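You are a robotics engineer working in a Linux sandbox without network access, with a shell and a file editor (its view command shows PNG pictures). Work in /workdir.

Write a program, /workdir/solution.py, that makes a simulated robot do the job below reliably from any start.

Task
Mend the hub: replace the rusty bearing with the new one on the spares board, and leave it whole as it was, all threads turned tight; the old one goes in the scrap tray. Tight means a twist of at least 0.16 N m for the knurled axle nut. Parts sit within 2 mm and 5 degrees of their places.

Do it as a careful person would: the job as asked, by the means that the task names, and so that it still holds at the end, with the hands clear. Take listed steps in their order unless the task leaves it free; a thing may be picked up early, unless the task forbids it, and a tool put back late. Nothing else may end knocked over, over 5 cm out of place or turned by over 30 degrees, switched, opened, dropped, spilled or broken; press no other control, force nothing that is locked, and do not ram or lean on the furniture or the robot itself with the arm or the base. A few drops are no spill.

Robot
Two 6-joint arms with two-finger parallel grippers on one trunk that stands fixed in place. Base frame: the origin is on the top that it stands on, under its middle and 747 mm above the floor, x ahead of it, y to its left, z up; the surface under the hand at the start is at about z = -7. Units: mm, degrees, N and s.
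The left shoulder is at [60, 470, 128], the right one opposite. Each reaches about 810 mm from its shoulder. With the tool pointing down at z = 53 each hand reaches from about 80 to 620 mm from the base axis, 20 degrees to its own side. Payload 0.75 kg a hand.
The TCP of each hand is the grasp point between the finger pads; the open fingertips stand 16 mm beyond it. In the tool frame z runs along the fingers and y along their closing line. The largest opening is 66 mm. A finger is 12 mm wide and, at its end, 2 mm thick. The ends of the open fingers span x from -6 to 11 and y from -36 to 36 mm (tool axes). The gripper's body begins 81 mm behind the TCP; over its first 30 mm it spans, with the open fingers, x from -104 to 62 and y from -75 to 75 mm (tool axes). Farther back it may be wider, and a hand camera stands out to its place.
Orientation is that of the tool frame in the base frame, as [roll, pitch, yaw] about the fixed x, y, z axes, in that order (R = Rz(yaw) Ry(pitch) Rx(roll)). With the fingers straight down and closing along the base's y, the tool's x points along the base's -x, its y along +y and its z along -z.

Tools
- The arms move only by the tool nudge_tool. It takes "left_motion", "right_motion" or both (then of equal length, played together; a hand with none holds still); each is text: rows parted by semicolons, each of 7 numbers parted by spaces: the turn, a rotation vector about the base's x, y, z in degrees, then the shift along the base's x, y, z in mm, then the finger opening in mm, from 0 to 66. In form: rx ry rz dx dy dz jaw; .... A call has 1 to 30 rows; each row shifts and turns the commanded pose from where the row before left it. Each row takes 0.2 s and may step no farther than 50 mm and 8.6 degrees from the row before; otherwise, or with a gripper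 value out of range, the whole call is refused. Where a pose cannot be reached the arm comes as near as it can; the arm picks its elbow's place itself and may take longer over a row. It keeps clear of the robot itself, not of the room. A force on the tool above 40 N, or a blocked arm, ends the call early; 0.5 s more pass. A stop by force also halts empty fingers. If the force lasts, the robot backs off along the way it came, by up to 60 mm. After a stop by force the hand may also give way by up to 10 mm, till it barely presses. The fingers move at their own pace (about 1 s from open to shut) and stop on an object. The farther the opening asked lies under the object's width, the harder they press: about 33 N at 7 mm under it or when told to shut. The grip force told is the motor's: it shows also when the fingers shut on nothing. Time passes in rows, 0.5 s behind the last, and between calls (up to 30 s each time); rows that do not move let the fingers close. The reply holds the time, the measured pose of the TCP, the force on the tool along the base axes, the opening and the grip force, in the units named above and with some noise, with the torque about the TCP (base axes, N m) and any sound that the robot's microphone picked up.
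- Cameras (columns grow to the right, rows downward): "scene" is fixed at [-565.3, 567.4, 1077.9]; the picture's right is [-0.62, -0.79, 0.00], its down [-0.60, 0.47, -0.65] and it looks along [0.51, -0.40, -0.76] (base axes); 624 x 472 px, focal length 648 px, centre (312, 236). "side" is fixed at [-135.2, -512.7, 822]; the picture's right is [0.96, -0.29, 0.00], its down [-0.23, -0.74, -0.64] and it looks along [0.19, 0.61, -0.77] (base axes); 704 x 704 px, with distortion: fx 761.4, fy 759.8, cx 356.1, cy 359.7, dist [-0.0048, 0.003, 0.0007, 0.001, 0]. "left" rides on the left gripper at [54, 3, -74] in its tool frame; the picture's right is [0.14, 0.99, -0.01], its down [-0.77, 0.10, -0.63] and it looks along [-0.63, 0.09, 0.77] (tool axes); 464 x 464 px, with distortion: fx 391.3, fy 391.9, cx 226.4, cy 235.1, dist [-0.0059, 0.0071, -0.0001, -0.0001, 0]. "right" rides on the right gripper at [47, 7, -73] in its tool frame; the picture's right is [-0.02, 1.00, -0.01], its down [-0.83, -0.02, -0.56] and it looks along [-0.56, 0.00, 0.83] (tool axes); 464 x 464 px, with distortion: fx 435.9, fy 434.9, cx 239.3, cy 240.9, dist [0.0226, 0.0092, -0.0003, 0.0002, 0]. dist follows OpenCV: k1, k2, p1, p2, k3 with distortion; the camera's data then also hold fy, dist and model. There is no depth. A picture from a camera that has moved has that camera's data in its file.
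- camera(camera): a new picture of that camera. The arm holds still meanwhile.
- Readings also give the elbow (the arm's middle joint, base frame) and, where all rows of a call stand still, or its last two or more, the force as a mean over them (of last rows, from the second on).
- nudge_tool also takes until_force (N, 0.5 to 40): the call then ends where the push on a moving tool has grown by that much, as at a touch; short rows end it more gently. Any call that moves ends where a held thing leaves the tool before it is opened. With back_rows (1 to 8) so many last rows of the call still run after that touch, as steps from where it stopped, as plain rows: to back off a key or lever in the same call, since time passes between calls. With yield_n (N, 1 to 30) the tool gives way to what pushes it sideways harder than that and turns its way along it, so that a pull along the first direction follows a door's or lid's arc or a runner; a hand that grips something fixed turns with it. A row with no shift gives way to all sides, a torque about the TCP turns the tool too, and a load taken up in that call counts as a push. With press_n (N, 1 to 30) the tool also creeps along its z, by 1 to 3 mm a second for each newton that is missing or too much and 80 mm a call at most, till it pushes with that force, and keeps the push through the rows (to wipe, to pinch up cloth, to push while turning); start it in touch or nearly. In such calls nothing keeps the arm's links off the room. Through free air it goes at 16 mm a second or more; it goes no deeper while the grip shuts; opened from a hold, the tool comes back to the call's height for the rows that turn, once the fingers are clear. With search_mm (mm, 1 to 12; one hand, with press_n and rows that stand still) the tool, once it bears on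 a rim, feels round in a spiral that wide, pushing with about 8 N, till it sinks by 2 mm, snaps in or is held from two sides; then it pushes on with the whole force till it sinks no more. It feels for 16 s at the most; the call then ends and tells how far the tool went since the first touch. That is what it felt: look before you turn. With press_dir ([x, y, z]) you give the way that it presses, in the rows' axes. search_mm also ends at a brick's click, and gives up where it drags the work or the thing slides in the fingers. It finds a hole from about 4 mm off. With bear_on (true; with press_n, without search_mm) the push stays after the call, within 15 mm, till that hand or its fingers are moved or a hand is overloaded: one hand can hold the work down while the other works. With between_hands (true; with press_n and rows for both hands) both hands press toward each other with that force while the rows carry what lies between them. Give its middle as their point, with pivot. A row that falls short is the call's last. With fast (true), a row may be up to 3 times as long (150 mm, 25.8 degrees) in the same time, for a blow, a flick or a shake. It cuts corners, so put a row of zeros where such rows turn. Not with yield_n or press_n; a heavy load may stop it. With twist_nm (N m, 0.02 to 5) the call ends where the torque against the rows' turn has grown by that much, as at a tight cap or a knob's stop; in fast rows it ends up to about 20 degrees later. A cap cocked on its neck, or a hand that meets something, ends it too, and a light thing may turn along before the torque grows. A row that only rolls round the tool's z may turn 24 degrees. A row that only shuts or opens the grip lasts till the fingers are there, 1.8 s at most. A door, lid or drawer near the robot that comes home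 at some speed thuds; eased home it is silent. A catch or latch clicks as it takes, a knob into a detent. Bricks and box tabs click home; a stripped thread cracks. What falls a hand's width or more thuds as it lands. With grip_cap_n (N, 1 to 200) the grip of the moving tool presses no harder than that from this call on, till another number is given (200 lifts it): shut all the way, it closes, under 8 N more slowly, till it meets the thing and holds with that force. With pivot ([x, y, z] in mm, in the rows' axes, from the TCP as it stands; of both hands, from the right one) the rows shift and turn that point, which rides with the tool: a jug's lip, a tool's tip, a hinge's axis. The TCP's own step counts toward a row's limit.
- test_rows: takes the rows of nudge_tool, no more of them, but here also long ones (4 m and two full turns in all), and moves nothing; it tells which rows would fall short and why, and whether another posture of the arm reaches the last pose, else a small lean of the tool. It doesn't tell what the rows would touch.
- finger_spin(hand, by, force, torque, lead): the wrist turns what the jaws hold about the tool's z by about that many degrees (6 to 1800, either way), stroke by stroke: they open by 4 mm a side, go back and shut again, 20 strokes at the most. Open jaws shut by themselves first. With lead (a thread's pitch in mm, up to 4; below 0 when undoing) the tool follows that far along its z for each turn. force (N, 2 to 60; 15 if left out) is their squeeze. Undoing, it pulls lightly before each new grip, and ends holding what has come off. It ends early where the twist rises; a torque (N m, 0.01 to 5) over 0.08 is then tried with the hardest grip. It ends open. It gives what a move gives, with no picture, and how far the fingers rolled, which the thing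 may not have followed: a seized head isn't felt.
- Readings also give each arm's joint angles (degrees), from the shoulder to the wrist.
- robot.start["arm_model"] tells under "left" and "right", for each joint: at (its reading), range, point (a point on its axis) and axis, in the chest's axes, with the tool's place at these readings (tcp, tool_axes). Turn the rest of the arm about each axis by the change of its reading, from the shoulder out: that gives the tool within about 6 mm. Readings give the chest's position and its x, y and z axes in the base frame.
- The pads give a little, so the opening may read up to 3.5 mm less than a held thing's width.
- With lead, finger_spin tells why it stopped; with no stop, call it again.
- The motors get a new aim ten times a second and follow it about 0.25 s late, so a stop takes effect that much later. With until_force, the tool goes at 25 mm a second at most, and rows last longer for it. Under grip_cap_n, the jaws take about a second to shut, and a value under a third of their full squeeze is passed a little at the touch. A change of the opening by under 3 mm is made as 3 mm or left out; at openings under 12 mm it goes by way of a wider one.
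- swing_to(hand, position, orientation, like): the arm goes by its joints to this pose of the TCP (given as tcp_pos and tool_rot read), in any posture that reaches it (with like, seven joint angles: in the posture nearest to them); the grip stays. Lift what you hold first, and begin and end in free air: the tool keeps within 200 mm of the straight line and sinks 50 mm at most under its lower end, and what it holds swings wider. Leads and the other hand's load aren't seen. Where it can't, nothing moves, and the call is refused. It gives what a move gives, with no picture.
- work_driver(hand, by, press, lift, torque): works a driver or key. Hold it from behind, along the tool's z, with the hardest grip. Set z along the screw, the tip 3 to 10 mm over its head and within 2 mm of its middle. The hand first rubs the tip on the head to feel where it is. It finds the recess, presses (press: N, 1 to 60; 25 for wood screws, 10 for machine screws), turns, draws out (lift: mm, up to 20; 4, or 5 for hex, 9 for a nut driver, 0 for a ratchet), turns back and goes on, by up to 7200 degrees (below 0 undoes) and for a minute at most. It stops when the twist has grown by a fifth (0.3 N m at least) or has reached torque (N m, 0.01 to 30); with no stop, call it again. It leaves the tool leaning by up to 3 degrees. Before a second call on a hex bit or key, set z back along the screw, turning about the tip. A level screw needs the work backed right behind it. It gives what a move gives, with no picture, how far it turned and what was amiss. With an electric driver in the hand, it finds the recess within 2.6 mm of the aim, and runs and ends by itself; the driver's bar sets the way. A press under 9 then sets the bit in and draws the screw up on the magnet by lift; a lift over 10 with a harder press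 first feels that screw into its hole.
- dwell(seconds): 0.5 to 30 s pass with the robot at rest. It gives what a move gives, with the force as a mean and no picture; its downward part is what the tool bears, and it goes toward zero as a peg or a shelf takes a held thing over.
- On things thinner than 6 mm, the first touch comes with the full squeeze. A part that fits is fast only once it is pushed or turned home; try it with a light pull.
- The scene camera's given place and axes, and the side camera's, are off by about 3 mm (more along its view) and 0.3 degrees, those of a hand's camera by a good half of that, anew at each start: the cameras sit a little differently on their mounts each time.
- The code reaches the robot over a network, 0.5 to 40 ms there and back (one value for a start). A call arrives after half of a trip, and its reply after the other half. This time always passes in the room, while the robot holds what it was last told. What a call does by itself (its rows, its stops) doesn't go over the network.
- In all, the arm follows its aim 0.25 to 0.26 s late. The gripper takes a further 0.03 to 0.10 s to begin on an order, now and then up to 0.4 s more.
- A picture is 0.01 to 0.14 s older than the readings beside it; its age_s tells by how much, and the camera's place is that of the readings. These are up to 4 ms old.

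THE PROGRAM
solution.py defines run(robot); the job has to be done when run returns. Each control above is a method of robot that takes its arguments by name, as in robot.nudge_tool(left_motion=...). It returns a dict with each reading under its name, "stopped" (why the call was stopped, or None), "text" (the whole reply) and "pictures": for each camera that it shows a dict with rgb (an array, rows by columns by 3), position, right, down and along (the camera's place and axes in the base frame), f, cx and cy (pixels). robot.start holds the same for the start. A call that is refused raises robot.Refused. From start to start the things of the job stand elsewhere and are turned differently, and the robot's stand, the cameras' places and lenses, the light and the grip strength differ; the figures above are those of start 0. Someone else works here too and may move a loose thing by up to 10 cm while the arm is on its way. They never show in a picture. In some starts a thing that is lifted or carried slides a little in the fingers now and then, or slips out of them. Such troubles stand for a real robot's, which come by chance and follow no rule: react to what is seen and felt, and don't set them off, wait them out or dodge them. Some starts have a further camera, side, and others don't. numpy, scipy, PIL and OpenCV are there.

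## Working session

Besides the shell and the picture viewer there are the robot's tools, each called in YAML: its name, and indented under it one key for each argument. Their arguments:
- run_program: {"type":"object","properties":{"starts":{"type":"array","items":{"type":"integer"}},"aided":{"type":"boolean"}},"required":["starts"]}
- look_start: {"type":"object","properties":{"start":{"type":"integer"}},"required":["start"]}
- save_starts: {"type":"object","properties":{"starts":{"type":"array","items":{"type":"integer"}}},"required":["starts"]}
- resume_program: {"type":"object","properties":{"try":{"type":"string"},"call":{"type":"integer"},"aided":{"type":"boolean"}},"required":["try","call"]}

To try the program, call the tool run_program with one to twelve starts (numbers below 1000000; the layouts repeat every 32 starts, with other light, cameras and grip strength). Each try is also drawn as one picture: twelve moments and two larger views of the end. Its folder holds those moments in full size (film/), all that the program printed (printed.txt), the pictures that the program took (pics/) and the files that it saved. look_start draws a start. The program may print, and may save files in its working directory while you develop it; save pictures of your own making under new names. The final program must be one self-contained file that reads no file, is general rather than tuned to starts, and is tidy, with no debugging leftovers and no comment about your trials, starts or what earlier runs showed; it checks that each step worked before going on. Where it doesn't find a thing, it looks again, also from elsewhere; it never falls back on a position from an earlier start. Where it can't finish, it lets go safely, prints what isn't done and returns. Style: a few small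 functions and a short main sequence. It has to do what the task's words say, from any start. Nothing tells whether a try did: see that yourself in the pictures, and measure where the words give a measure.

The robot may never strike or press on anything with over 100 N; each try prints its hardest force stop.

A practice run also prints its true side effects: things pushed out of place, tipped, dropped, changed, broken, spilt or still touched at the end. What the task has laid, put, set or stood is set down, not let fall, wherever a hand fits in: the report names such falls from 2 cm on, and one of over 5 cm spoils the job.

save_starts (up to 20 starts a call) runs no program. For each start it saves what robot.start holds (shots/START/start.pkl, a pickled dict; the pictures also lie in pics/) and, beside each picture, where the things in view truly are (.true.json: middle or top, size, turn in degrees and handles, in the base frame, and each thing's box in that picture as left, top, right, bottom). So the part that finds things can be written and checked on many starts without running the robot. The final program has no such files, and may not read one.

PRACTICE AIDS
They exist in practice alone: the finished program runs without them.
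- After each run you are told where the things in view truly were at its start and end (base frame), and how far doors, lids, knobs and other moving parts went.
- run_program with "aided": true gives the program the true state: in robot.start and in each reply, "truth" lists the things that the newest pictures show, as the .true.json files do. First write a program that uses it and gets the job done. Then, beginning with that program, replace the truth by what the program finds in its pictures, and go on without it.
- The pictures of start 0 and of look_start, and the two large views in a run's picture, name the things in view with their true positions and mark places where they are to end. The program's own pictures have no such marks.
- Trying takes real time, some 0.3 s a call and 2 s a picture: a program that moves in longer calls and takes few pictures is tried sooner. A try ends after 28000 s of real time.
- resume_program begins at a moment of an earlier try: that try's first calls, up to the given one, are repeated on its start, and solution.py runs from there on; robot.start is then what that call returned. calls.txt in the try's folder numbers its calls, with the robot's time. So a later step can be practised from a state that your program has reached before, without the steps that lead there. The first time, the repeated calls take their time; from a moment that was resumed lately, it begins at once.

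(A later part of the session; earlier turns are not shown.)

```bash
cd /workdir; cat src/f_handle.py src/g_hub.py src/z_main.py
```

```text
# ---------------------------------------------------------------- handling loose parts

LEANS = (30, 15, 45, 0, -20, -45)       # between the fingers and the axis of a part that is only to be moved


def grips(bench, arm, part, pose, leans):
    """Tool poses that grip a part with fairly level jaws, the handiest first; a tipped part is taken from above."""
    heading, height = arm.heading(pose[:3, 3]), part.pinch
    liked = pointing(pose[:3, 3], heading, leans[0] * (not tipped(pose)))
    if tipped(pose):
        height, leans = part.waist, [side * tilt_of(pose) + more for side in (1, -1) for more in (0, 15, -15)]
    poses = (withdrawn(pose @ pointing([0, 0, height * bench.size], heading + swing, lean), -2.5 * tipped(pose))
             for lean in leans for swing in range(-180, 180, 15))
    return sorted((each for each in poses if abs(each[2, 1]) < 0.45 and each[2, 2] < -0.55),
                  key=lambda each: norm(gap(each, liked)[3:]) + 10 * abs(each[2, 1]))


def carries(arm, place, tilts=(0,)):
    """Tool poses that hold the load at a place, upright or at one of some tilts, the handiest first."""
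    held = inv(arm.hold)
    held = upright([0, 0, 0], np.degrees(np.arctan2(held[0, 1], held[1, 1]))) @ held
    for tilt, swing in product(tilts, SWINGS):
        low = apply(leaning(tilt), arm.load.rims)[:, 2].min() * bool(tilt)
        yield upright(place, arm.heading(place) + swing) @ raised(leaning(tilt), -low) @ held


def placings(arm, place):
    """Tool poses that set the load down at a place; a ring may touch down with its edge."""
    if arm.load.ring_like:
        return carries(arm, place, (0, 15, -15, 30, -30, 50, -50))
    return carries(arm, place, (tilt_of(-arm.hold), -tilt_of(-arm.hold)) if tipped(-arm.hold) else (0,))


def grasp(bench, arm, part, rest, pose, over=0):
    """Lower the open fingers round a part that rests in a pose, from some height over it, and grip it."""
    arm.span = part.span(rest) * bench.size
    arm.jaw = arm.span + (7 if part in bench.stack else 18)
    arm.move(raised(pose, apply(rest, part.rims * bench.size)[:, 2].max() - pose[2, 3] + over + 14))
    if arm.creep(pose, stride=10) > 3 + 2.5 * tipped(rest):
        raise Trouble(f'the fingers do not get round the {part.name}')
    arm.grip(0)
    note(' grasp', part.name, arm.width, arm.squeeze, 'f', arm.force, (inv(arm.pose) @ rest)[:3, 3], level=2)  #D
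    if not arm.holds:
        raise Trouble(f'the fingers missed the {part.name}')
    arm.load, arm.hold = part, inv(arm.pose) @ rest
    check_load(bench, arm)


def check_load(bench, arm):
    """Measure in a picture how the load sits in the fingers now."""
    part, view, size, held = arm.load, arm.view(past_load=False), bench.size, arm.pose @ arm.hold
    model = replace(part, colour='', screens=part.solids_of([AXLE] * (part in bench.stack)))
    poses = [fit(view, model, search(view, model, held, size, 0), size, (2, 2, 1, 0.7))]
    for tilt in (0, -0.2, 0.2):
        pose = search(view, model, arm.pose @ frame(rotation=turn([0, tilt, 0])) @ arm.hold, size, 7, 8)
        poses.append(fit(view, model, pose, size, (4, 4, 4, 4 if tilt else 1)))
    scores = [match(view, model, pose, size)[0] - doubt for pose, doubt in zip(poses, (0, 0.08, 0.18, 0.18))]
    shown(view, model, poses[np.argmax(scores)], size, 'hand', scores=np.round(scores, 2), slid=gap(inv(arm.pose) @ poses[np.argmax(scores)], arm.hold) * [1, 1, 1, 57, 57, 57], free=gap(inv(arm.pose) @ poses[1], arm.hold) * [1, 1, 1, 57, 57, 57], held_=held, tool_=arm.pose)  #D
    if max(scores) < 0.33 or not arm.holds:
        raise Trouble(f'the {part.name} is not in the fingers')
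    arm.hold = inv(arm.pose) @ poses[np.argmax(scores)]


def let_go(arm, rise):
    """Open the fingers a little and draw them off upward."""
    arm.grip(arm.width + 14)
    arm.load = None
    arm.move(raised(arm.target, rise))


def back_off(arm):
    """Open the fingers wide and draw them back from what they helped to hold."""
    arm.load = None
    arm.grip(66)
    arm.move(withdrawn(arm.target, 60))
    arm.busy = False


def way_to_grip(bench, part, taker, leans):
    """The arm that is to take a loose part, its leans and its pose; if possible, the taker at these leans."""
    rest, ways = bench.loose[part], ((taker, leans), (taker, LEANS), (bench.other(taker), LEANS))
    for room, (arm, tilts) in product((10, 0) if 10 < tilt_of(rest) < 55 else (0,), ways):
        pose = bench.roomiest(arm, grips(bench, arm, part, rest, tilts), [part, TRAY], part.span(rest) + 18, 50, room)
        if pose is not None:
            return arm, tilts, pose
    raise NoRoom(f'no hand has room to grip the {part.name}')


def pick_up(bench, part, taker, leans):
    """Take a loose part that has been found, once a close look shows it lying as expected."""
    for _ in range(4):
        known = bench.loose[part]
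        arm, tilts, pose = way_to_grip(bench, part, taker, leans)
        arm.jaw = min(part.span(known) + 24, 66)
        stands = [backed(arm, pose, 75), withdrawn(pose, 110)] * int(tipped(known)) + [withdrawn(pose, 50)]
        bench.travel(arm, next((each for each in stands if bench.fits(arm, [each], [part], arm.jaw, 0)), stands[-1]))
        if not sees(bench, arm.view(), part, known, 30):
            raise Trouble(f'the {part.name} is no longer where it was')
        rest = bench.loose[part]
        options = grips(bench, arm, part, rest, tilts) or [rest @ inv(known) @ pose]
        grip = min(options, key=lambda each: norm(gap(each, pose)[3:]))
        agrees = rest[:3, 2] @ known[:3, 2] > 0.98 and norm(gap(rest, known)[:2]) < 10
        if agrees and bench.fits(arm, [grip], [part, TRAY], part.span(rest) + 18, 30, -3):
            grasp(bench, arm, part, rest, grip)
            del bench.loose[part]
            return arm.move(raised(arm.target, 45))
    raise Trouble(f'it is not to be seen how the {part.name} lies')


def set_down(bench, arm, place):
    """Set the load down at a place by touch, and let go."""
    part = arm.load
    pose = bench.posture(arm, placings(arm, place), [TRAY], part.width + 18)
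    rest = pose @ arm.hold
    bench.travel(arm, raised(pose, 50))
    check_load(bench, arm)
    arm.move(raised(rest @ inv(arm.hold), 28))
    if arm.creep(raised(rest @ inv(arm.hold), 8), stride=6) > 2 or arm.creep(raised(rest @ inv(arm.hold), -12)) < 0.5:
        raise Trouble(f'the {part.name} does not come to rest where it should')
    bench.loose[part] = frame((arm.pose @ arm.hold)[:3, 3])
    note(' set', part.name, bench.loose[part][:3, 3])  #D
    let_go(arm, 50)


def free_spot(bench, arm, taker, leans):
    """A bare place on the table where the arm can set its load down and the taker can grip it, or None."""
    margin = np.min([CELL * ndimage.distance_transform_edt(bench.bare), distances(bench.hub) - 75,
                     *(distances(pose[:3, 3]) - part.radius - 5 for part, pose in bench.loose.items())], axis=0)
    cost = 0.3 * distances(bench.hub) - 4 * np.minimum(margin - arm.load.radius, 45) - np.minimum(distances(0), 170)
    for shoulder in (arm.shoulder, taker.shoulder):
        behind_trunk = (CELLS[..., 0] < 80) & (CELLS[..., 1] * np.sign(shoulder[1]) < 110)
        cost += 0.25 * np.maximum(abs(distances(shoulder) - 380), 70)
        cost[(margin < arm.load.radius + 12) | (distances(shoulder) > 670) | behind_trunk] = np.inf
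    best = None, 0
    while np.isfinite(cost.min()) and best[1] < 14:
        place = CELLS.reshape(-1, 3)[cost.argmin()] * 1.
        options = (arm, list(placings(arm, place))), (taker, grips(bench, taker, arm.load, frame(place), leans))
        for room in (2, 8, 14):
            if room > best[1] and all(bench.fits(*each, (), arm.load.width + 18, 50, room) for each in options):
                best = place, room
        cost[distances(place) < 20] = np.inf
    return best[0]


def put_aside(bench, arm, taker, leans=(0,)):
    """Stand the arm's load on the table where the taker can grip it, if possible at one of the leans."""
    for each in (leans, LEANS):
        place = free_spot(bench, arm, taker, each)
        if place is not None:
            return set_down(bench, arm, place)
    raise NoRoom(f'there is no free place for the {arm.load.name}')


def take_over(bench, taker, giver):
    """Let the taker grip the top of the giver's load, with its jaws across the giver's."""
    part, rest = giver.load, giver.pose @ giver.hold
    across = np.degrees(np.arctan2(giver.hold[1, 1], giver.hold[1, 0]))
    grip = min((pointing([0, 0, part.pinch * bench.size], across + swing) for swing in (0, 180)),
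               key=lambda each: abs(taker.joints_for(rest @ each)[5]))
    taker.span = part.width * bench.size
    taker.jaw = taker.span + 22
    bench.travel(taker, withdrawn(rest @ grip, 60))
    view, model = taker.view(), replace(part, colour='')
    view.pose = inv(rest) @ view.pose
    seen = fit(view, model, search(view, model, frame(), bench.size, 8), bench.size, (3, 3, 2, 2))
    shown(view, model, seen, bench.size, 'over')  #D
    if match(view, model, seen, bench.size)[0] > 0.3:
        rest = rest @ seen
    taker.busy = True
    for short in (1.5, 4, 6.5):
        for distance in (25, 18, short, short):
            taker.move(withdrawn(rest @ grip, distance), 5)
            taker.trim += (taker.goal - taker.joints) / 2
        with suppress(Trouble):
            taker.grip(0)
        taker.play([], rest=3)
        note(' taken', taker.width, taker.span, (inv(rest @ grip) @ taker.pose)[:3, 3])  #D
        if taker.holds:
            taker.load, taker.hold, taker.busy = part, inv(taker.pose) @ rest, False
            return back_off(giver)
        taker.grip(taker.span + 22)
    raise Trouble(f'the fingers missed the {part.name}')


def turn_up(bench, giver):
    """Pass a load that was picked up tipped to the other hand, between the shoulders."""
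    taker, (x, y, z) = bench.other(giver), giver.hold[:3, 2]
    place = 0.54 * giver.shoulder + 0.46 * taker.shoulder + [0, 0, 140]
    roll = np.clip(np.degrees(np.arctan2(y, -x)), -165, 165) * (z < 0.95)
    offer = pointing(place, giver.heading(place) - giver.veer, 45 if z < 0.3 else 90)
    bench.travel(giver, offer @ upright([0, 0, 0], roll))
    giver.busy = True
    try:
        take_over(bench, taker, giver)
    finally:
        giver.busy = False


def fetch(bench, part, taker, leans=(0,)):
    """Get a loose part into the taker's fingers at one of the leans, by way of the table or the other hand."""
    for _ in range(8):
        holder = bench.holder(part)
        if holder is taker and -taker.hold[2, 2] > np.cos(np.radians(max(leans) + 18)):
            return
        if not holder:
            find(bench, part)
            pick_up(bench, part, taker, leans)
        elif tipped(-holder.hold) and not part.ring_like:
            turn_up(bench, holder)
        else:
            put_aside(bench, holder, taker, leans)
            pick_up(bench, part, taker, leans)
    raise Trouble(f'the {part.name} does not come into the {taker.hand} hand')


def park(bench, part):
    """Stand a part that has come off the hub on the table."""
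    fetch(bench, part, bench.worker, (0, *LEANS))
    put_aside(bench, bench.worker, bench.worker)


def scrap(bench, part):
    """Lay a part in the scrap tray, and see that it lies there."""
    if TRAY not in bench.loose:
        find_tray(bench, bench.helper)
    place = bench.loose[TRAY][:3, 3]
    arm = bench.holder(part)
    if not arm or not bench.fits(arm, placings(arm, place), [TRAY], 66, 120, 12):
        arm = bench.nearest(place)
    fetch(bench, part, arm, (0, *LEANS))
    place = find_tray(bench, arm)
    set_down(bench, arm, place + [0, 0, 3])
    if not sees(bench, look(bench, arm, place + [0, 0, 12], 70), part, frame(place + [0, 0, 3]), 40):
        raise Trouble(f'the {part.name} is not in the tray')


# ---------------------------------------------------------------- work on the axle

STROKE = 160                # the wrist turns the nut from this angle to its opposite
TIGHT = 0.16                # N m
BEARING_FELT = 122.6        # height of the fingertips on an upper bearing that is home


def lift_clear(bench, arm):
    """Draw the load up and off the axle."""
    rise = bench.on_axle(AXLE.height)[2] - (arm.pose @ arm.hold)[2, 3]
    level = frame(arm.pose[:3, 3], arm.target[:3, :3])
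    if arm.creep(raised(level, rise + 6), stride=6, force=6) > 4:
        raise Trouble(f'the {arm.load.name} sticks on the axle')
    arm.move(raised(level, rise + 30))
    if not arm.holds:
        raise Trouble(f'the {arm.load.name} has slipped from the fingers')


def grip_on_axle(bench, part, leans):
    """Grip the topmost part on the axle."""
    arm = bench.worker
    find_hub(bench)
    rest = frame(bench.on_axle(part.seat))
    over = (AXLE.height - part.seat - part.height) * bench.size
    pose = bench.posture(arm, grips(bench, arm, part, rest, leans), [AXLE], part.width + 18, over + 50)
    bench.travel(arm, withdrawn(pose, over + 50) @ frame([leans[0], 0, 0]))
    if not sees_hub(bench, arm.view(), 6):
        raise Trouble('the hub is no longer where it was')
    moved = frame(bench.on_axle(part.seat) - rest[:3, 3])
    grasp(bench, arm, part, moved @ rest, moved @ pose, over)


def hold_shell(bench):
    """Let the helper take hold of the shell's barrel from the side and bear down on it."""
    arm = bench.helper
    find_hub(bench)
    place = bench.on_axle(BARREL)
    poses = (pointing(place, arm.heading(place) + swing, lean) for swing in SWINGS[:7] for lean in (70, 64))
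    pose = bench.posture(arm, poses, [AXLE], 66, 0)
    arm.jaw = 66
    bench.travel(arm, withdrawn(pose, 60))
    view = arm.view()
    spotted = (spot_hub(bench, view, bench.hub + shift, 15, (5, 5, 5, 1)) for shift in lattice((0, 0, 15), 2.5))
    margin, foot = max(spotted, key=itemgetter(0))
    if margin < -0.05:
        raise Trouble('the hub is no longer where it was')
    note(' helper sees', foot - bench.hub, np.degrees(arm.joints))  #D
    arm.busy = True
    arm.move(frame(foot - bench.hub) @ pose, 4)
    arm.grip(15)
    note(' helper holds', arm.width, gap(arm.pose, frame(foot - bench.hub) @ pose)[:3], truth('stand'))  #D
    if abs(arm.width - 29 * bench.size) > 4:
        raise Trouble('the fingers missed the hub shell')
    while arm.force < 19 and arm.pull > -28:
        arm.pull -= 4
        arm.play([], rest=2)
        note('  bear', arm.pull, gap(arm.pose, arm.target)[:3], arm.reply[arm.hand + '_force'], truth('stand'), level=2)  #D


def twist_out(arm):
    """Twist the gripped bearing to and fro under a growing pull till it comes out of the shell."""
    gripped, angle = arm.pose, np.degrees(arm.goal[5])
    for stroke in range(22):
        arm.pull = 5 + 0.7 * stroke
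        arm.roll(angle + 8 * (-1) ** stroke, rise=0.5, step=3)
        note('  pull', arm.pull, gap(arm.pose, gripped)[:3], arm.force, arm.twist, arm.width, truth('rusty', 'shell'), level=2)  #D
        if arm.pose[2, 3] > gripped[2, 3] + 6.5:
            return arm.relax()
    raise Trouble(f'the {arm.load.name} sticks in the shell')


def take_off(bench, part):
    """Take the topmost part off the axle."""
    if part is NUT:
        unscrew(bench)
    else:
        if part.seat == UPPER_SEAT:
            hold_shell(bench)
        grip_on_axle(bench, part, (30, 25, 38) if part.seat == LOWER_SEAT else (0,))
        if bench.helper.busy:
            twist_out(bench.worker)
        lift_clear(bench, bench.worker)
    bench.stack.remove(part)
    if bench.helper.busy:
        back_off(bench.helper)


def over_axle(bench, part):
    """Bring a part over the axle's end, looking at both on the way; gives the tool pose at which they touch."""
    arm = bench.worker
    fetch(bench, part, arm)
    find_hub(bench)
    rest = bench.posture(arm, carries(arm, bench.on_axle(part.seat)), [AXLE], part.width + 14, 100) @ arm.hold
    rest[:3, 3] = bench.on_axle(AXLE.height - part.bore)
    arm.move(raised(rest @ inv(arm.hold), part.bore * bench.size + 14), 12)
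    check_load(bench, arm)
    if arm.creep(raised(rest @ inv(arm.hold), 7), stride=8) > 2:
        raise Trouble(f'the {part.name} does not go over the axle')
    return rest @ inv(arm.hold)


def enter(bench, pose, caught):
    """Try the load on the axle's end, each time where it is then likeliest to fit, till it has caught."""
    arm, spots = bench.worker, lattice((3.5, 3.5, 0), 0.25)
    belief = np.exp(-norm(spots, axis=1) / 0.6)
    near = np.exp(-(norm(spots[:, None] - spots, axis=2) / 0.8) ** 2)
    for attempt in range(7):
        aim = frame(spots[(near @ belief).argmax()]) @ pose
        if attempt:
            arm.move(raised(aim, 10))
        left = arm.creep(raised(aim, -4))
        note(' enter', arm.load.name, attempt, 'left %.1f' % left, (inv(pose) @ arm.pose)[:2, 3])  #D
        tried = gap(arm.pose, pose)[:3] * [1, 1, 0]
        if caught(left):
            return
        belief *= 0.1 + ramp(norm(spots - tried, axis=1), 0.5, 1.3)
    raise Trouble(f'the {arm.load.name} does not go on the axle')


def slide_on(bench, part):
    """Slide a part down the axle to its seat."""
    arm = bench.worker
    pose = over_axle(bench, part)
    enter(bench, pose, lambda left: left < 0.5)
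    depth = min((AXLE.height - part.seat - part.bore) * bench.size + 2, PALM + part.pinch)
    for _ in range(3):
        pose[:2, 3] = (pose[:2, 3] + arm.pose[:2, 3]) / 2
        left = arm.creep(raised(pose, -depth), stride=6, force=6)
        note(' slid', part.name, 'left %.1f' % left, 'high %.1f' % ((arm.pose @ arm.hold)[2, 3] - part.seat * bench.size))  #D
        if left < 9:
            bench.stack.append(part)
            return let_go(arm, max(bench.on_axle(AXLE.height)[2] - arm.pose[2, 3], 0) + 25)
        arm.relax()
    raise Trouble(f'the {part.name} sticks on the axle')


def press_home(bench):
    """Press on the upper bearing with the fingertips till it is felt to be down on its seat."""
    arm = bench.worker
    pose = touch(bench, BEARING_FELT, 23)
    note(' before press', arm.pose[2, 3] - pose[2, 3])  #D
    for force in range(4, 52, 4):
        arm.pull = -force
        arm.play([], rest=2)
        high = arm.pose[2, 3] - pose[2, 3]
        note('  press', arm.pull, arm.force, round(high, 2), level=2)  #D
        if arm.force > (32 if high > 0.5 else 22):
            break
    note(' after press', high, arm.force)  #D
    arm.relax()
    arm.move(raised(pose, 55))
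    if not -3 < high < 1.4:
        raise Trouble('the upper bearing is not felt on its seat')


def grip_nut(bench, angle):
    """Grip the nut lightly with the wrist at an angle; gives its height above its seat."""
    arm = bench.worker
    arm.trim = np.zeros(6)
    arm.roll(angle, rise=13)
    arm.anchor()
    view = arm.view()
    bench.hub = spot_hub(bench, view, bench.hub, 2)[1] * [1, 1, 0]
    high = height_on_axle(bench, view, NUT, 14)
    if high is None:
        raise Trouble('the nut is not seen on the axle')
    rest = raised(frame(bench.on_axle(NUT.seat)), high)
    if arm.creep(frame(apply(rest, [0, 0, NUT.pinch]), arm.target[:3, :3]), stride=4) > 3:
        raise Trouble('the fingers do not get round the nut')
    arm.span = NUT.width * bench.size
    arm.grip(arm.span - 4.5)
    if not arm.holds:
        raise Trouble('the fingers missed the nut')
    arm.hold = inv(arm.pose) @ rest
    note(' nut %.1f' % high, bench.hub[:2], arm.hold[:3, 3], arm.width, arm.squeeze, truth('nut', 'stand'), level=2)  #D
    return high


def approach_nut(bench):
    arm = bench.worker
    find_hub(bench)
    place = bench.on_axle(AXLE.height) + [0, 0, 20]
    arm.jaw = NUT.width * bench.size + 20
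    arm.move(pointing(place, arm.heading(place)))


def nut_is_free(bench):
    """Whether the gripped nut follows a light pull."""
    arm = bench.worker
    left = arm.creep(raised(frame(arm.pose[:3, 3], arm.target[:3, :3]), 4), force=3)
    note(' pull left %.1f' % left, level=2)  #D
    arm.relax()
    return left < 1.5


def unscrew(bench):
    """Turn the nut off the axle, stroke by stroke."""
    arm = bench.worker
    approach_nut(bench)
    for stroke in range(12):
        high = grip_nut(bench, STROKE)
        if stroke == 0:
            arm.grip(arm.jaw - 6)
            arm.roll(STROKE - 40, step=6)
            arm.grip(arm.jaw + 6)
        arm.roll(-STROKE)
        if high > (AXLE.height - NUT.seat) * bench.size - 2 * PITCH and nut_is_free(bench):
            arm.load = NUT
            arm.grip(arm.jaw - 6)
            return arm.move(raised(arm.target, 30))
        arm.grip(arm.width + 20)
    raise Trouble('the nut does not come off')


def tighten(arm):
    """Turn the gripped nut on in small steps; tells whether several of them needed more than the twist asked."""
    arm.grip(0)
    excess = 0
    for angle in np.arange(np.degrees(arm.goal[5]) + 2, STROKE + 8, 2)[:25]:
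        arm.roll(angle, step=1, rest=2)
        excess = max(excess + arm.twist - TIGHT, 0)
        note('  tighten %.0f lag %.2f' % (angle, np.degrees(arm.goal[5] + arm.trim[5] - arm.joints[5])), arm.twist, [t['yaw'] for t in TRUTH['now'] if 'axle' in t['name']], level=2)  #D
        if excess > 0.3:
            return True
    return False


def start_nut(bench, nut):
    """Set the nut on the axle's end and give it a first turn, so that it holds against a light pull."""
    arm = bench.worker

    def caught(_):
        angle = np.degrees(arm.goal[5])
        arm.roll(STROKE, rise=-1, step=16)
        if not nut_is_free(bench):
            return True
        arm.roll(angle, rise=4)
        return False

    enter(bench, over_axle(bench, nut), caught)
    bench.stack.append(nut)
    let_go(arm, 35)


def screw_down(bench):
    """Turn the nut down stroke by stroke till it is tight, and see that it is on its seat."""
    arm = bench.worker
    approach_nut(bench)
    for _ in range(16):
        high = grip_nut(bench, -STROKE)
        sweep, step = (2 * STROKE, 22) if high > 2 * PITCH else (195, 7)
        turned = arm.roll(sweep - STROKE, rise=-min(PITCH * sweep / 320, high), step=step, twist_nm=0.1)
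        tight = not turned and tighten(arm)
        arm.grip(arm.width + 20)
        if tight:
            break
    arm.move(raised(arm.target, 35))
    high = height_on_axle(bench, find_hub(bench), NUT, 14)
    note(' nut end', high)  #D
    if not tight or high is None or high > 1.8:
        raise Trouble('the nut is not tight on its seat')


# ---------------------------------------------------------------- the job

VEERS = (0, 15, -15, 0, 30, -30)                # how the hands are turned in each attempt at a step
FAULTS = (Trouble, ValueError, cv2.error)       # a picture that cannot be evaluated is trouble too


def survey(bench):
    """See from afar where the things are, and choose the arm that works on the hub."""
    views = []
    for _ in range(2):
        views += bench.overview()
        bench.leaflet = find_leaflet(2 * views + [arm.view() for arm in bench.arms])
        for arm in bench.arms:
            bench.rest(arm)
    for part in (TRAY, SPARE):
        bench.loose.update({part: frame(place) for place in sightings(views, part, 4)[:1]})
    for place in sightings(views, SHELL, SHELL.seat):
        bench.hub, bench.worker, bench.helper = place, bench.nearest(place), bench.other(bench.nearest(place))
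        with suppress(Trouble):
            calibrate(bench, bench.worker)
            note('size %.3f' % bench.size, [round(t['size'][2] / 148, 3) for t in TRUTH['now'] if t['name'] == 'axle stand'], 'leaflet', [apply(inv(bench.leaflet), t['centre'])[:2] - [97, 0] for t in TRUTH['now'] if t['name'] == 'hub leaflet'])  #D
            return
    raise Trouble('the hub is not to be seen')


def calibrate_helper(bench):
    """Bring the helper's calibration in line with the worker's, by way of the hub that both see."""
    find_hub(bench)
    before = bench.hub
    calibrate(bench, bench.helper)
    find_hub(bench)
    if norm(bench.hub - before) > 5:
        raise Trouble('the hub has been moved')


def inspect_bearings(bench):
    """See whether the upper bearing has rust or a clean blue seal; gives the steps that follow from that."""
    view, pose = find_hub(bench), frame(bench.on_axle(UPPER_SEAT))
    blue, rust = (colour_match(view, part, pose, bench.size, np.zeros((1, 3)))[0] for part in (BEARING, RUSTY))
    note(' colours', blue, rust)  #D
    if abs(blue - rust) < 0.15:
        raise Trouble('it is not to be seen which bearing is rusty')
    if rust > blue:
        bench.stack = [SPACER, SHELL, RUSTY]
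        return [(remove, RUSTY), (mount, SPARE)]
    bench.stack = [replace(RUSTY, seat=LOWER_SEAT), SPACER, SHELL.joined([BEARING])]
    # The shell goes back held by its bearing, so that the axle's end cannot push that out.
    mended = [replace(SPARE, seat=LOWER_SEAT), SPACER, replace(bench.stack[-1], pinch=68, width=BEARING.width)]
    return [(remove, part) for part in reversed(bench.stack)] + [(mount, part) for part in mended]


def remove(bench, part):
    """Take a part off the axle and put it aside, or in the tray if it is rusty."""
    if part in bench.stack:
        take_off(bench, part)
    (scrap if part.colour == 'rust' else park)(bench, part)


def mount(bench, part):
    """Put a part on the axle, and see that it is on its seat."""
    bench.loose = {part if each.name == part.name else each: pose for each, pose in bench.loose.items()}
    if part not in bench.stack:
        (start_nut if part is NUT else slide_on)(bench, part)
    if part is NUT:
        screw_down(bench)
    elif part.seat + part.height == CAP.seat:
        press_home(bench)
    high = height_on_axle(bench, find_hub(bench), part, 14)
    note(' mounted', part.name, high, truth(part.name[-4:], 'stand'))  #D
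    if high is None or high > 2:
        raise Trouble(f'the {part.name} is not on its seat')


def trace_lost(bench, part, place):
    """Note whether a part that left the fingers at a place has come to lie on the axle or on the table."""
    bench.stack = [each for each in bench.stack if each is not part] + [part]
    if norm((place - bench.hub)[:2]) < 25:
        view = look(bench, bench.worker, bench.on_axle(AXLE.height), 50)
        if sees_hub(bench, view, 30) and height_on_axle(bench, view, part, 14) is not None:
            return
    bench.loose[bench.stack.pop()] = frame(place * [1, 1, 0])


def recover(bench):
    """After trouble, bring the arms into free air; a part that is caught on the axle is left there."""
    lost = []
    for arm in bench.arms:
        arm.wake()
    for arm in (bench.worker, bench.helper):
        below = bench.hub is not None and norm((arm.pose[:3, 3] - bench.hub)[:2]) < 25
        below = below * max(AXLE.height * bench.size - (arm.pose @ (arm.hold if arm.load else frame()))[2, 3], 0)
        if arm.load and (below > arm.load.bore * bench.size + 3 or not arm.holds):
            lost.append((arm.load, arm.pose[:3, 3]))
            arm.load = None
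        if arm.busy:
            back_off(arm)
        elif below or arm.pose[2, 3] < 100:
            arm.grip(arm.jaw if arm.load else arm.width + 14)
            arm.move(raised(arm.target, below + 40))
        arm.wake()
    for part, place in lost:
        trace_lost(bench, part, place)


def persist(bench, step, *details):
    """Do a step; after trouble, recover and try it again with the hands turned another way."""
    for veer in VEERS:
        bench.worker.veer = bench.helper.veer = veer
        note('STEP', step.__name__, *[getattr(d, 'name', '') for d in details], truth('stand', *[d.name[-5:] for d in details if hasattr(d, 'name')]))  #D
        try:
            return step(bench, *details)
        except FAULTS:
            note('TROUBLE', traceback.format_exc().split('Trouble: ')[-1].split('NoRoom: ')[-1].strip(), '|', ' '.join('%s:%d' % (f.name, f.lineno) for f in traceback.extract_tb(sys.exc_info()[2])[1:]))  #D
            if veer == VEERS[-1]:
                raise
        with suppress(*FAULTS):
            recover(bench)


def withdraw(bench):
    """Set down whatever is still held, and take the hands out of the way."""
    with suppress(*FAULTS):
        recover(bench)
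    for arm in bench.arms:
        with suppress(*FAULTS):
            if arm.load:
                put_aside(bench, arm, arm)
            if not arm.busy:
                bench.rest(arm)


def run(robot):
    robot = Spy(robot)  #D
    bench = Bench(robot) if not RESUME else None  #D
    bench = Bench(robot)  #R
    steps = [(survey,), (calibrate_helper,), (gauge_fingers,),
             (remove, NUT), (remove, CAP), (inspect_bearings,), (mount, CAP), (mount, NUT)]
    if RESUME: bench, steps = restore(robot)  #D
    try:
        while steps:
            keep(bench, steps)  #D
            steps[:1] = persist(bench, *steps[0]) or []
        print('The hub is mended, and the rusty bearing is in the scrap tray.')
    except FAULTS as trouble:
        undone = [' '.join([step.__name__, *(part.name for part in parts)]) for step, *parts in steps]
        print(f'Stopped because {trouble}. Not done: {", ".join(undone)}.')
    except Exception: note(traceback.format_exc()[-1200:]); print('CRASH'); return  #D
    withdraw(bench)
    bench.overview(); note('END', truth('stand', 'bear', 'shell', 'cap', 'nut', 'spacer'))  #D
```

```bash
cd /workdir; cat src/b_vision.py src/c_arm.py
```

```text
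# ---------------------------------------------------------------- seeing

def ramp(value, low, high):
    return np.clip((value - low) / (high - low), 0, 1)


class View:
    """A picture, the pose of its camera, and which of its pixels count."""

    def __init__(self, picture, pose):
        self.lens, self.pose = picture, pose
        self.rgb = np.asarray(picture['rgb'], np.float32)
        self.tones = cv2.GaussianBlur(20 * np.sqrt(self.rgb + 10), (0, 0), 0.7)
        self.clear = np.pad(np.ones(np.subtract(self.rgb.shape[:2], 8), np.float32), 4)

    def hide(self, corners):
        """Disregard the pixels that a convex body covers."""
        cv2.fillConvexPoly(self.clear, cv2.convexHull(self.project(corners).astype(np.int32)), 0)

    def project(self, points):
        lens, local = self.lens, apply(inv(self.pose), points)
        x, y = (np.clip(local[..., k] / np.maximum(local[..., 2], 1), -3, 3) for k in (0, 1))
        k1, k2, p1, p2, k3 = lens.get('dist', np.zeros(5))
        r = np.minimum(x * x + y * y, 1)
        bulge = 1 + r * (k1 + r * (k2 + r * k3))
        x, y = x * bulge + 2 * p1 * x * y + p2 * (r + 2 * x * x), y * bulge + 2 * p2 * x * y + p1 * (r + 2 * y * y)
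        return np.stack([lens['f'] * x + lens['cx'], lens.get('fy', lens['f']) * y + lens['cy']], -1)

    @staticmethod
    def sample(image, pixels):
        return cv2.remap(image, pixels.astype(np.float32), None, cv2.INTER_LINEAR)

    @cached_property
    def hues(self):
        """Logarithms of red over green, of blue over green, and of green."""
        red, green, blue = np.log(cv2.GaussianBlur(self.rgb, (0, 0), 0.7) + 12).transpose(2, 0, 1)
        return red - green, blue - green, green

    def colour(self, name):
        """How much each pixel looks like the named colour, from 0 to 1."""
        red, blue, light = self.hues
        table = [np.median(hue[2 * red + blue <= np.percentile(2 * red + blue, 20)]) for hue in self.hues]
        return self.clear * {
            'red': ramp(red, 0.4, 0.7) * ramp(blue + 0.4 * red, -0.12, 0),
            'rust': ramp(red - blue, 0.03, 0.13) * ramp(abs(red - 0.3), 0.35, 0.25) * ramp(blue, -0.55, -0.4),
            'yellow': ramp(blue, -0.5, -0.8) * ramp(red, 0.45, 0.3),
            'blue': ramp(blue, 0.12, 0.28) * ramp(blue - red, 0.2, 0.4),
            'bare': (red < 0.55 * table[0]) & (abs(blue - table[1]) < 0.14) & (light > table[2] - 0.7),
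            'white': (red > 0.5 * table[0]) & (abs(blue) < 0.3) & (light > table[2] + 0.1),
        }[name]

    @cached_property
    def grain(self):
        """The way the edges run at each pixel, as a vector of the doubled angle that is 1 long on a clear edge."""
        dx, dy = (cv2.Sobel(self.tones, -1, *order, scale=1 / 8) for order in ((1, 0), (0, 1)))
        tensor = np.dstack([term.sum(2) for term in (dx * dx - dy * dy, 2 * dx * dy, dx * dx + dy * dy)])
        tensor = cv2.GaussianBlur(tensor, (0, 0), 1.5)
        return tensor[..., :2] / (tensor[..., 2:] + 3 * np.median(tensor[..., 2]) + 4)

    def support(self, pixels, normals):
        """From -1 to 1, how well an edge across the normal shows at each pixel."""
        x, y = normals.T
        agreement = (self.sample(self.grain, pixels) * np.c_[x * x - y * y, 2 * x * y]).sum(2)
        return agreement * self.sample(self.clear, pixels)

    def edges(self, pixels, normals, reach):
        """The nearest clear edge along each normal: its pixel and a weight."""
        along = np.arange(-reach - 1, reach + 1.01, 0.5)
        tones = self.sample(self.tones, pixels[:, None] + along[:, None] * normals[:, None])
        slope = norm(tones[:, 2:] - tones[:, :-2], axis=2)
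        before, here, after, along = slope[:, :-2], slope[:, 1:-1], slope[:, 2:], along[2:-2]
        merit = ((here > before) & (here >= after)) * np.sqrt(here) * np.exp(-(along / reach) ** 2)
        best = np.arange(len(pixels)), merit.argmax(1)
        bend = np.minimum(before[best] - 2 * here[best] + after[best], -1e-6)
        offset = along[best[1]] + np.clip((before[best] - after[best]) / (4 * bend), -0.5, 0.5)
        weight = ramp(here[best], 3, 14) * (merit[best] > 0) * self.sample(self.clear, pixels[None])[0]
        return pixels + offset[:, None] * normals, weight


def unhidden(points, solids, eye):
    """Which of the points the eye sees past the cylinders."""
    seen, ray = np.ones(len(points), bool), eye - points
    for radius, bottom, top in solids:
        ends = (np.array([[bottom + 0.02], [top - 0.02]]) - points[:, 2]) / ray[:, 2]
        first, last = np.maximum(ends.min(0), 0), np.minimum(ends.max(0), 1)
        nearest = np.clip(-(points * ray)[:, :2].sum(1) / (ray * ray)[:, :2].sum(1), first, last)
        seen &= (last <= first) | (norm((points + nearest[:, None] * ray)[:, :2], axis=1) > radius - 0.01)
    return seen


def outline(view, part, pose, size):
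    """Points on the visible edges of the part, in its own frame, and the edges' normals in the picture."""
    eye = apply(inv(pose), view.pose[:3, 3]) / size
    rims = [(radius, height) for radius, *heights in part.solids for height in heights] + list(part.rings)
    points = [circle(radius, height, int(4 * radius) + 16) for radius, height in rims]
    ways = [np.cross([0, 0, 1], ring) for ring in points]
    for (radius, bottom, top), side in product(part.solids, (-1, 1)):
        angle = np.arctan2(eye[1], eye[0]) + side * np.arccos(min(1, radius / norm(eye[:2])))
        heights = np.arange(bottom + 0.1, top, 2)
        points.append([(radius * np.cos(angle), radius * np.sin(angle), height) for height in heights])
        ways.append([(0, 0, 10)] * len(heights))
    points, ways = np.vstack(points), np.vstack(ways)
    seen = unhidden(points, [*part.solids, *part.screens], eye)
    points, ways = points[seen] * size, ways[seen] / 100
    normals = (view.project(apply(pose, points + ways)) - view.project(apply(pose, points)))[:, ::-1] * [1, -1]
    return points, normals / norm(normals, axis=1, keepdims=True)


def edge_match(view, part, pose, size, shifts):
    """For each shift of the pose, how well the picture's edges run along the part's."""
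    points, normals = outline(view, part, pose, size)
    thin = slice(None, None, len(points) // 120 + 1)
    pixels = view.project(apply(pose, points[thin]) + shifts[:, None])
    seen = np.maximum(view.sample(view.clear, pixels).mean(1), 0.6)
    return np.maximum(view.support(pixels, normals[thin]).mean(1), 0) / seen


def all_round_match(view, part, pose, size):
    """How well the part's edges show on all its sides; a side without any spoils it."""
    points, normals = outline(view, part, pose, size)
    pixels = view.project(apply(pose, points))
    side = (np.arctan2(*(2 * pixels - pixels.min(0) - pixels.max(0)).T) // (np.pi / 3)).astype(int) % 6
    means = np.bincount(side, view.support(pixels[None], normals)[0], 6) / np.maximum(np.bincount(side, None, 6), 1)
    return np.maximum(means, 0.03).prod() ** (1 / 6)


def colour_match(view, part, pose, size, shifts):
    """For each shift of the pose, how well the part's colour shows on it and ends around it."""
    colour, shares = view.colour(part.colour), []
    for wanted in (1, -1):
        points = np.vstack([circle(radius, height, 16) for radius, height, sign in part.patches if sign == wanted])
        pixels = view.project(apply(pose, points * size) + shifts[:, None])
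        seen = np.maximum(view.sample(view.clear, pixels).mean(1), 0.5)
        shares.append(view.sample(colour, pixels).mean(1) / seen)
    return shares[0] * (1 - 0.8 * shares[1])


def match(view, part, pose, size, shifts=np.zeros((1, 3))):
    score = edge_match(view, part, pose, size, shifts)
    return score * np.sqrt(colour_match(view, part, pose, size, shifts)) if part.colour else score


def search(view, part, pose, size, reach, depth=0):
    """The best matching pose within a reach sideways and a depth along the line of sight."""
    sight = apply(pose, [0, 0, part.height * size]) - view.pose[:3, 3]
    step = max(norm(sight) / 140, reach / 80)
    deeper = np.linspace(-depth, depth, 9 if depth else 1)[:, None, None]
    shifts, peaks = lattice((reach, reach, 0), step), [np.zeros(3)]
    for measure in (match, colour_match) if part.colour else (match,):
        rough = measure(view, part, pose, size, shifts)
        for _ in range(3):
            peaks.append(shifts[rough.argmax()])
            rough[norm(shifts - peaks[-1], axis=1) < 3.5 * step] = -1
    close = np.reshape([peak + lattice((3, 3, 0), 0.375) * step + deeper * (sight + peak) / norm(sight + peak)
                        for peak in np.unique(peaks, axis=0)], (-1, 3))
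    return frame(close[match(view, part, pose, size, close).argmax()]) @ pose


def fit(view, part, pose, size, play, reaches=(6, 4, 3, 2)):
    """Refine a pose on the picture's edges; play is the likely error of x, y, z (mm) and the tilt (degrees)."""
    middle = frame([0, 0, part.height * size])
    spread = np.r_[play[:3], np.radians([play[3]] * 2)]

    def moved(change):
        shift, tilt = np.split(np.r_[change * spread, 0], 2)
        return frame(shift) @ pose @ middle @ frame(rotation=turn(tilt)) @ inv(middle)

    def misfit(change):
        across = ((view.project(apply(moved(change), points)) - found) * normals).sum(1) * 3 / reach
        return np.r_[weight * np.sign(across) * np.sqrt(np.log1p(across ** 2)) / 2, change]

    change = np.zeros(5)
    for reach in reaches:
        points, normals = outline(view, part, moved(change), size)
        found, weight = view.edges(view.project(apply(moved(change), points)), normals, reach)
        change = least_squares(misfit, change, max_nfev=12).x
    return moved(change)


def camera_pose(picture):
    axes = np.transpose([picture['right'], picture['down'], picture['along']])
    return frame(picture['position'], Rotation.from_matrix(axes).as_matrix())


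# ---------------------------------------------------------------- moving

PINCH, TIP, PALM = 12, 4, 86                                # from the pinch point to the TCP, fingertips and palm
SAG = np.radians([0, 22, 13, 13, 13, 0]) / 10000            # of each joint, per mm of lever
GIVE = 0.001 / np.array([43, 265, 227, 37, 37, 10])         # and per mm of lever and N on the tool
FRICTION = np.radians([0.14, 0, 0.39, 0.16, 0.18, 0.15])    # how far a joint's aim must lead to move it
LOADED = np.radians([0, 0.0017, 0, 0, 0, 0])                # and how much more per mm of lever
LIMITS = np.radians([[-170, -88, 14, -85, -100, -175], [170, 78, 165, 85, 122, 175]])
STRAIGHT = np.radians(15)                                   # the least bend of the wrist for a straight move
CRANK = (0, -11.2, 0, 11.2, 0, 0, 0)                        # what the joints read when the arm stands straight
HOPS = (0, 40, 100, 180, 200)                               # how high a way across the table may rise
HAND = np.array([(0, 0, -127, 38), (0, 0, -172, 40), (0, 0, -212, 45), (0, 50, -112, 30), (0, -50, -112, 30),
                 (55, 5, -91, 13), (-50, 0, -134, 16), (-84, 0, -129, 30)])     # spheres: x, y, z, radius
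FINGER = np.array([(13, 10, -57, 15), (-13, 10, -57, 15), (0, 5, -24, 13), (0, 2, -4, 4)])
FINGER_CORNERS = np.array([(8, 0, 6), (-4, 0, 6), (8, 4, 6), (30, 3, -56), (-22, 5, -56), (30, 20, -56)])


class Arm:
    """One arm: its kinematics with their calibration, and moves that allow for sag and joint friction."""

    def __init__(self, robot, hand):
        self.robot, self.hand = robot, hand
        model = robot.start['arm_model'][hand]
        joints = np.array([model['point'][k] for k in (1, 3, 5)] + [model['tcp']])
        self.shoulder = joints[0] + robot.start['chest position']
        self.links = norm(np.diff(joints, axis=0), axis=1) + [0, 0, PINCH]
        self.offset, self.base, self.barred, self.veer = np.zeros(6), frame([0, 0, 4]), [], 0
        self.jaw, self.load, self.hold, self.span, self.busy = 66, None, None, 0, False
        self.senses = np.where([1, 0, 0, 1, 0, 1], model['axis'][0][2], 1)
        side = np.sign(self.shoulder[1])
        self.home = pointing(self.shoulder + [270, -60 * side, 190], -12 * side)
        self.read(robot.start)
        self.mount = self.bracket = inv(self.reading) @ camera_pose(robot.start['pictures'][hand])
        self.aim = self.reading
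        self.wake()

    def wake(self):
        """Start afresh from where the arm stands."""
        self.goal, self.trim, self.lead, self.pull = self.joints, np.zeros(6), np.zeros(6), 0
        self.anchor()

    def anchor(self):
        """Command the present goal outright, because the sum of many relative steps drifts."""
        aim = self.aim_for(self.goal)
        angles = Rotation.from_matrix(aim[:3, :3]).as_euler('xyz', degrees=True)
        posture = np.insert(self.senses * np.degrees(self.goal), 2, 0) + CRANK
        with suppress(self.robot.Refused):
            self.read(self.robot.swing_to(hand=self.hand, position=apply(aim, [0, 0, -PINCH]).tolist(),
                                          orientation=angles.tolist(), like=posture.tolist()))
            self.aim = aim
            heard(self, self.reply)  #D
        if self.aim is not aim: note('  ! anchor refused')  #D

    def chain(self, joints):
        """The elbow's place and the tool's pose as the motors read them."""
        upper, fore = Rotation.from_euler('ZY', [joints[:2], [joints[0], joints[1] + joints[2]]]).as_matrix()
        tool = fore @ Rotation.from_euler('ZYZ', joints[3:]).as_matrix()
        elbow = self.shoulder + upper[:, 2] * self.links[0]
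        return elbow, frame(elbow + fore[:, 2] * self.links[1] + tool[:, 2] * self.links[2], tool)

    def solve(self, pose):
        """The inverse of chain."""
        upper, fore, hand = self.links
        x, y, z = pose[:3, 3] - pose[:3, 2] * hand - self.shoulder
        bend = np.arccos(np.clip((x * x + y * y + z * z - upper ** 2 - fore ** 2) / (2 * upper * fore), -1, 1))
        lean = np.arctan2(np.hypot(x, y), z) - np.arctan2(fore * np.sin(bend), upper + fore * np.cos(bend))
        wrist = Rotation.from_euler('ZY', [np.arctan2(y, x), lean + bend]).as_matrix().T @ pose[:3, :3]
        twist = (np.arctan2(wrist[1, 2], wrist[0, 2]) + np.pi / 2) % np.pi - np.pi / 2
        wrist = turn([0, 0, -twist]) @ wrist
        return np.array([np.arctan2(y, x), lean, bend, twist,
                         np.arctan2(wrist[0, 2], wrist[2, 2]), np.arctan2(wrist[1, 0], wrist[1, 1])])

    def pose_at(self, joints):
        return self.base @ self.chain(joints + self.offset)[1]

    def joints_for(self, pose):
        return self.solve(inv(self.base) @ pose) - self.offset

    @property
    def pose(self):
        return self.pose_at(self.joints)

    @property
    def target(self):
        return self.pose_at(self.goal)

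    @property
    def holds(self):
        """Whether the fingers stand as far apart as what they are meant to grip is wide."""
        return -4 < self.width - self.span < 2

    def heading(self, place):
        """The way the hand likes to face at a place."""
        return np.degrees(np.arctan2(place[1] - self.shoulder[1], place[0] - self.shoulder[0])) + self.veer

    def spheres(self, joints, jaw):
        """Spheres that cover the forearm, the hand and the fingers."""
        elbow, pose = self.chain(joints + self.offset)
        balls = np.vstack([HAND] + [(FINGER + [0, jaw / 2, 0, 0]) * [1, side, 1, 1] for side in (1, -1)])
        balls[:, :3] = apply(self.base @ pose, balls[:, :3])
        return np.vstack([np.linspace([*elbow, 45], balls[2], 6)[:-1], balls])

    def read(self, reply):
        rotation = Rotation.from_euler('xyz', reply[self.hand + '_tool_rot'], degrees=True).as_matrix()
        self.reading = frame(reply[self.hand + '_tcp_pos'], rotation) @ frame([0, 0, PINCH])
        self.joints, self.width = self.solve(self.reading), reply[self.hand + '_grip_width']
        self.squeeze = reply[self.hand + '_finger_force']  #D
        if abs(reply[self.hand + '_joint angles'][4]) > 95: note('  ! flipped', reply[self.hand + '_joint angles'])  #D
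        self.force, self.twist = reply[self.hand + '_force'][2], reply[self.hand + '_moment'][2]
        self.reply = reply  #D

    def aim_for(self, joints):
        """The pose to command so that the joints come to these angles, and pull up with the set force."""
        lever = np.array([self.chain(joints + step)[1][2, 3] for step in np.eye(6) / 1000])
        lever = 1000 * (lever - self.chain(joints)[1][2, 3])
        lead = (FRICTION + LOADED * abs(lever)) * self.lead
        return self.chain(joints + self.trim + lead + (SAG + GIVE * self.pull) * lever)[1]

    def play(self, path, rest=0, **options):
        """Run through a list of joint goals and then some rows at rest; tells whether no twist stopped it."""
        rows, tcp = [], frame([0, 0, -PINCH])
        path = [self.goal] + list(path)
        for index, joints in enumerate(path):
            ahead = path[min(index + 2, len(path) - 1)] - self.goal
            self.lead = np.clip(self.lead + ahead / np.radians(0.16), -1, 1)
            aim = self.aim_for(joints)
            step = gap(aim @ tcp, self.aim @ tcp)
            count = 1 if options.get('fast') else int(max(norm(step[:3]) / 45, norm(step[3:]) / 0.14)) + 1
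            rows += [[*np.degrees(step[3:] / count), *step[:3] / count, self.jaw]] * count
            self.goal, self.aim = joints, aim
        rows += [[0] * 6 + [self.jaw]] * rest
        for first in range(0, len(rows), 30):
            text = ';'.join(' '.join(f'{value:.4f}' for value in row) for row in rows[first:first + 30])
            try:
                reply = self.robot.nudge_tool(**{self.hand + '_motion': text}, **options)
            except self.robot.Refused as refusal:
                raise Trouble(f'a move of the {self.hand} arm was refused') from refusal
            self.read(reply)
            heard(self, reply)  #D
            if reply['stopped'] or 'out of reach' in reply['text']:
                self.goal, self.aim = self.joints, self.reading
                self.barred += [self.joints] * ('out of reach' in reply['text'])
                if 'torque grew' in reply['text']:
                    return False
                raise Trouble(f'the {self.hand} arm was stopped on its way')
        return True

    def follow(self, path):
        """Run through joint goals in free air; where the wrist is nearly straight, only a swing keeps its posture."""
        for straight, piece in groupby(path, key=lambda joints: abs(joints[4]) < STRAIGHT):
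            piece = list(piece)
            if straight:
                for self.goal in piece[::-2][::-1]:
                    self.anchor()
            else:
                self.play(piece)
        self.anchor()

    def line(self, pose, step):
        """Joint goals along the straight line to a pose."""
        way = gap(pose, self.target)
        count = int(max(norm(way[:3]) / step, norm(way[3:]) / np.radians(5))) + 1
        return [self.joints_for(shifted(self.target, way * share)) for share in np.linspace(0, 1, count + 1)[1:]]

    def curve(self, *knots):
        """Joint goals along a smooth curve through the given ones."""
        spline = CubicSpline(np.linspace(0, 1, len(knots)), knots)
        sweep = [self.pose_at(joints) for joints in spline(np.linspace(0, 1, 9))]
        steps = np.array([gap(*pair) for pair in zip(sweep[1:], sweep)])
        count = int(8 * max(norm(steps[:, :3], axis=1).max() / 25, norm(steps[:, 3:], axis=1).max() / 0.11)) + 1
        return list(spline(np.linspace(0, 1, count + 1)[1:]))

    def above(self, pose, height):
        """The pose raised by a height; for the greatest, the home pose swung to its side."""
        if height < HOPS[-1]:
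            return raised(pose, height)
        return self.pose_at(np.r_[self.joints_for(pose)[0], self.joints_for(self.home)[1:]])

    def route(self, pose, lift, drop, inward):
        """Joint goals that lead up, across with a bulge toward the shoulder, and down to a pose."""
        start, end = self.joints_for(self.above(self.target, lift)), self.joints_for(self.above(pose, drop))
        middle = self.pose_at((start + end) / 2)
        bulge = frame(apply(upright([0, 0, 0], self.heading(middle[:3, 3])), [-inward, 0, 0]))
        middle = self.joints_for(bulge @ middle) if inward else (start + end) / 2
        return self.curve(self.goal, start) + self.curve(start, middle, end) + self.curve(end, self.joints_for(pose))

    def move(self, pose, step=8):
        self.play(self.line(pose, step))

    def creep(self, pose, stride=1, force=4):
        """Inch straight up or down to a pose, unless the resistance grows by force first; gives the mm left."""
        way = np.sign(self.pose[2, 3] - pose[2, 3])
        height, left, free = way * (self.target[2, 3] - pose[2, 3]), abs(self.pose[2, 3] - pose[2, 3]), [8 - way]
        trace = []  #D
        while left > 0.4 and height > -10:
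            height -= np.clip(left / 3, 1, stride)
            astray = gap(self.target, self.pose) * [1, 1, 0, 0.5, 0.5, 0.5]
            self.trim = np.clip(self.trim + self.joints_for(shifted(self.target, astray / 2)) - self.goal, -0.03, 0.03)
            self.move(raised(pose, way * height), 3)
            before, left = left, way * (self.pose[2, 3] - pose[2, 3])
            trace.append('%.1f/%.0f' % (left, way * self.force))  #D
            if before - left > 0.6:
                free.append(way * self.force)
            if way * self.force > np.median(free) + force:
                break
        note('   creep', int(way), ' '.join(trace), 'aim', round(height, 1), gap(self.pose, pose)[:2], 'trim', np.degrees(self.trim).round(1), level=2)  #D
        return left

    def relax(self):
        """Stay where the arm is without pushing."""
        self.goal = self.joints_for(raised(self.target, self.pose[2, 3] - self.target[2, 3]))
        self.trim, self.lead, self.pull = self.joints - self.goal, np.zeros(6), 0
        self.play([])

    def grip(self, jaw):
        self.jaw = np.clip(jaw, 0, 66)
        self.relax()
        self.play([], rest=1)

    def roll(self, angle, rise=0, step=22, **options):
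        """Turn the last joint to an angle, while the tool rises."""
        end = self.joints_for(raised(self.target, rise))
        end[5] = np.radians(angle)
        count = int(np.degrees(abs(end[5] - self.goal[5])) / step) + 1
        return self.play(np.linspace(self.goal, end, count + 1)[1:], fast=step > 8, **options)

    def view(self, past_load=True):
        """A picture from the hand's camera, in which the fingers and as a rule the load do not count."""
        picture = self.robot.camera(camera=self.hand)['pictures'][self.hand]
        self.joints = self.solve(camera_pose(picture) @ inv(self.bracket))
        view = View(picture, self.pose @ self.mount)
        for side in (1, -1):
            view.hide(apply(self.pose, (FINGER_CORNERS + [0, self.width / 2 + bool(self.load), 0]) * [1, side, 1]))
        if self.load and past_load:
            view.hide(apply(self.pose @ self.hold, self.load.rims * [1.16, 1.16, 1.05]))
        return view
```

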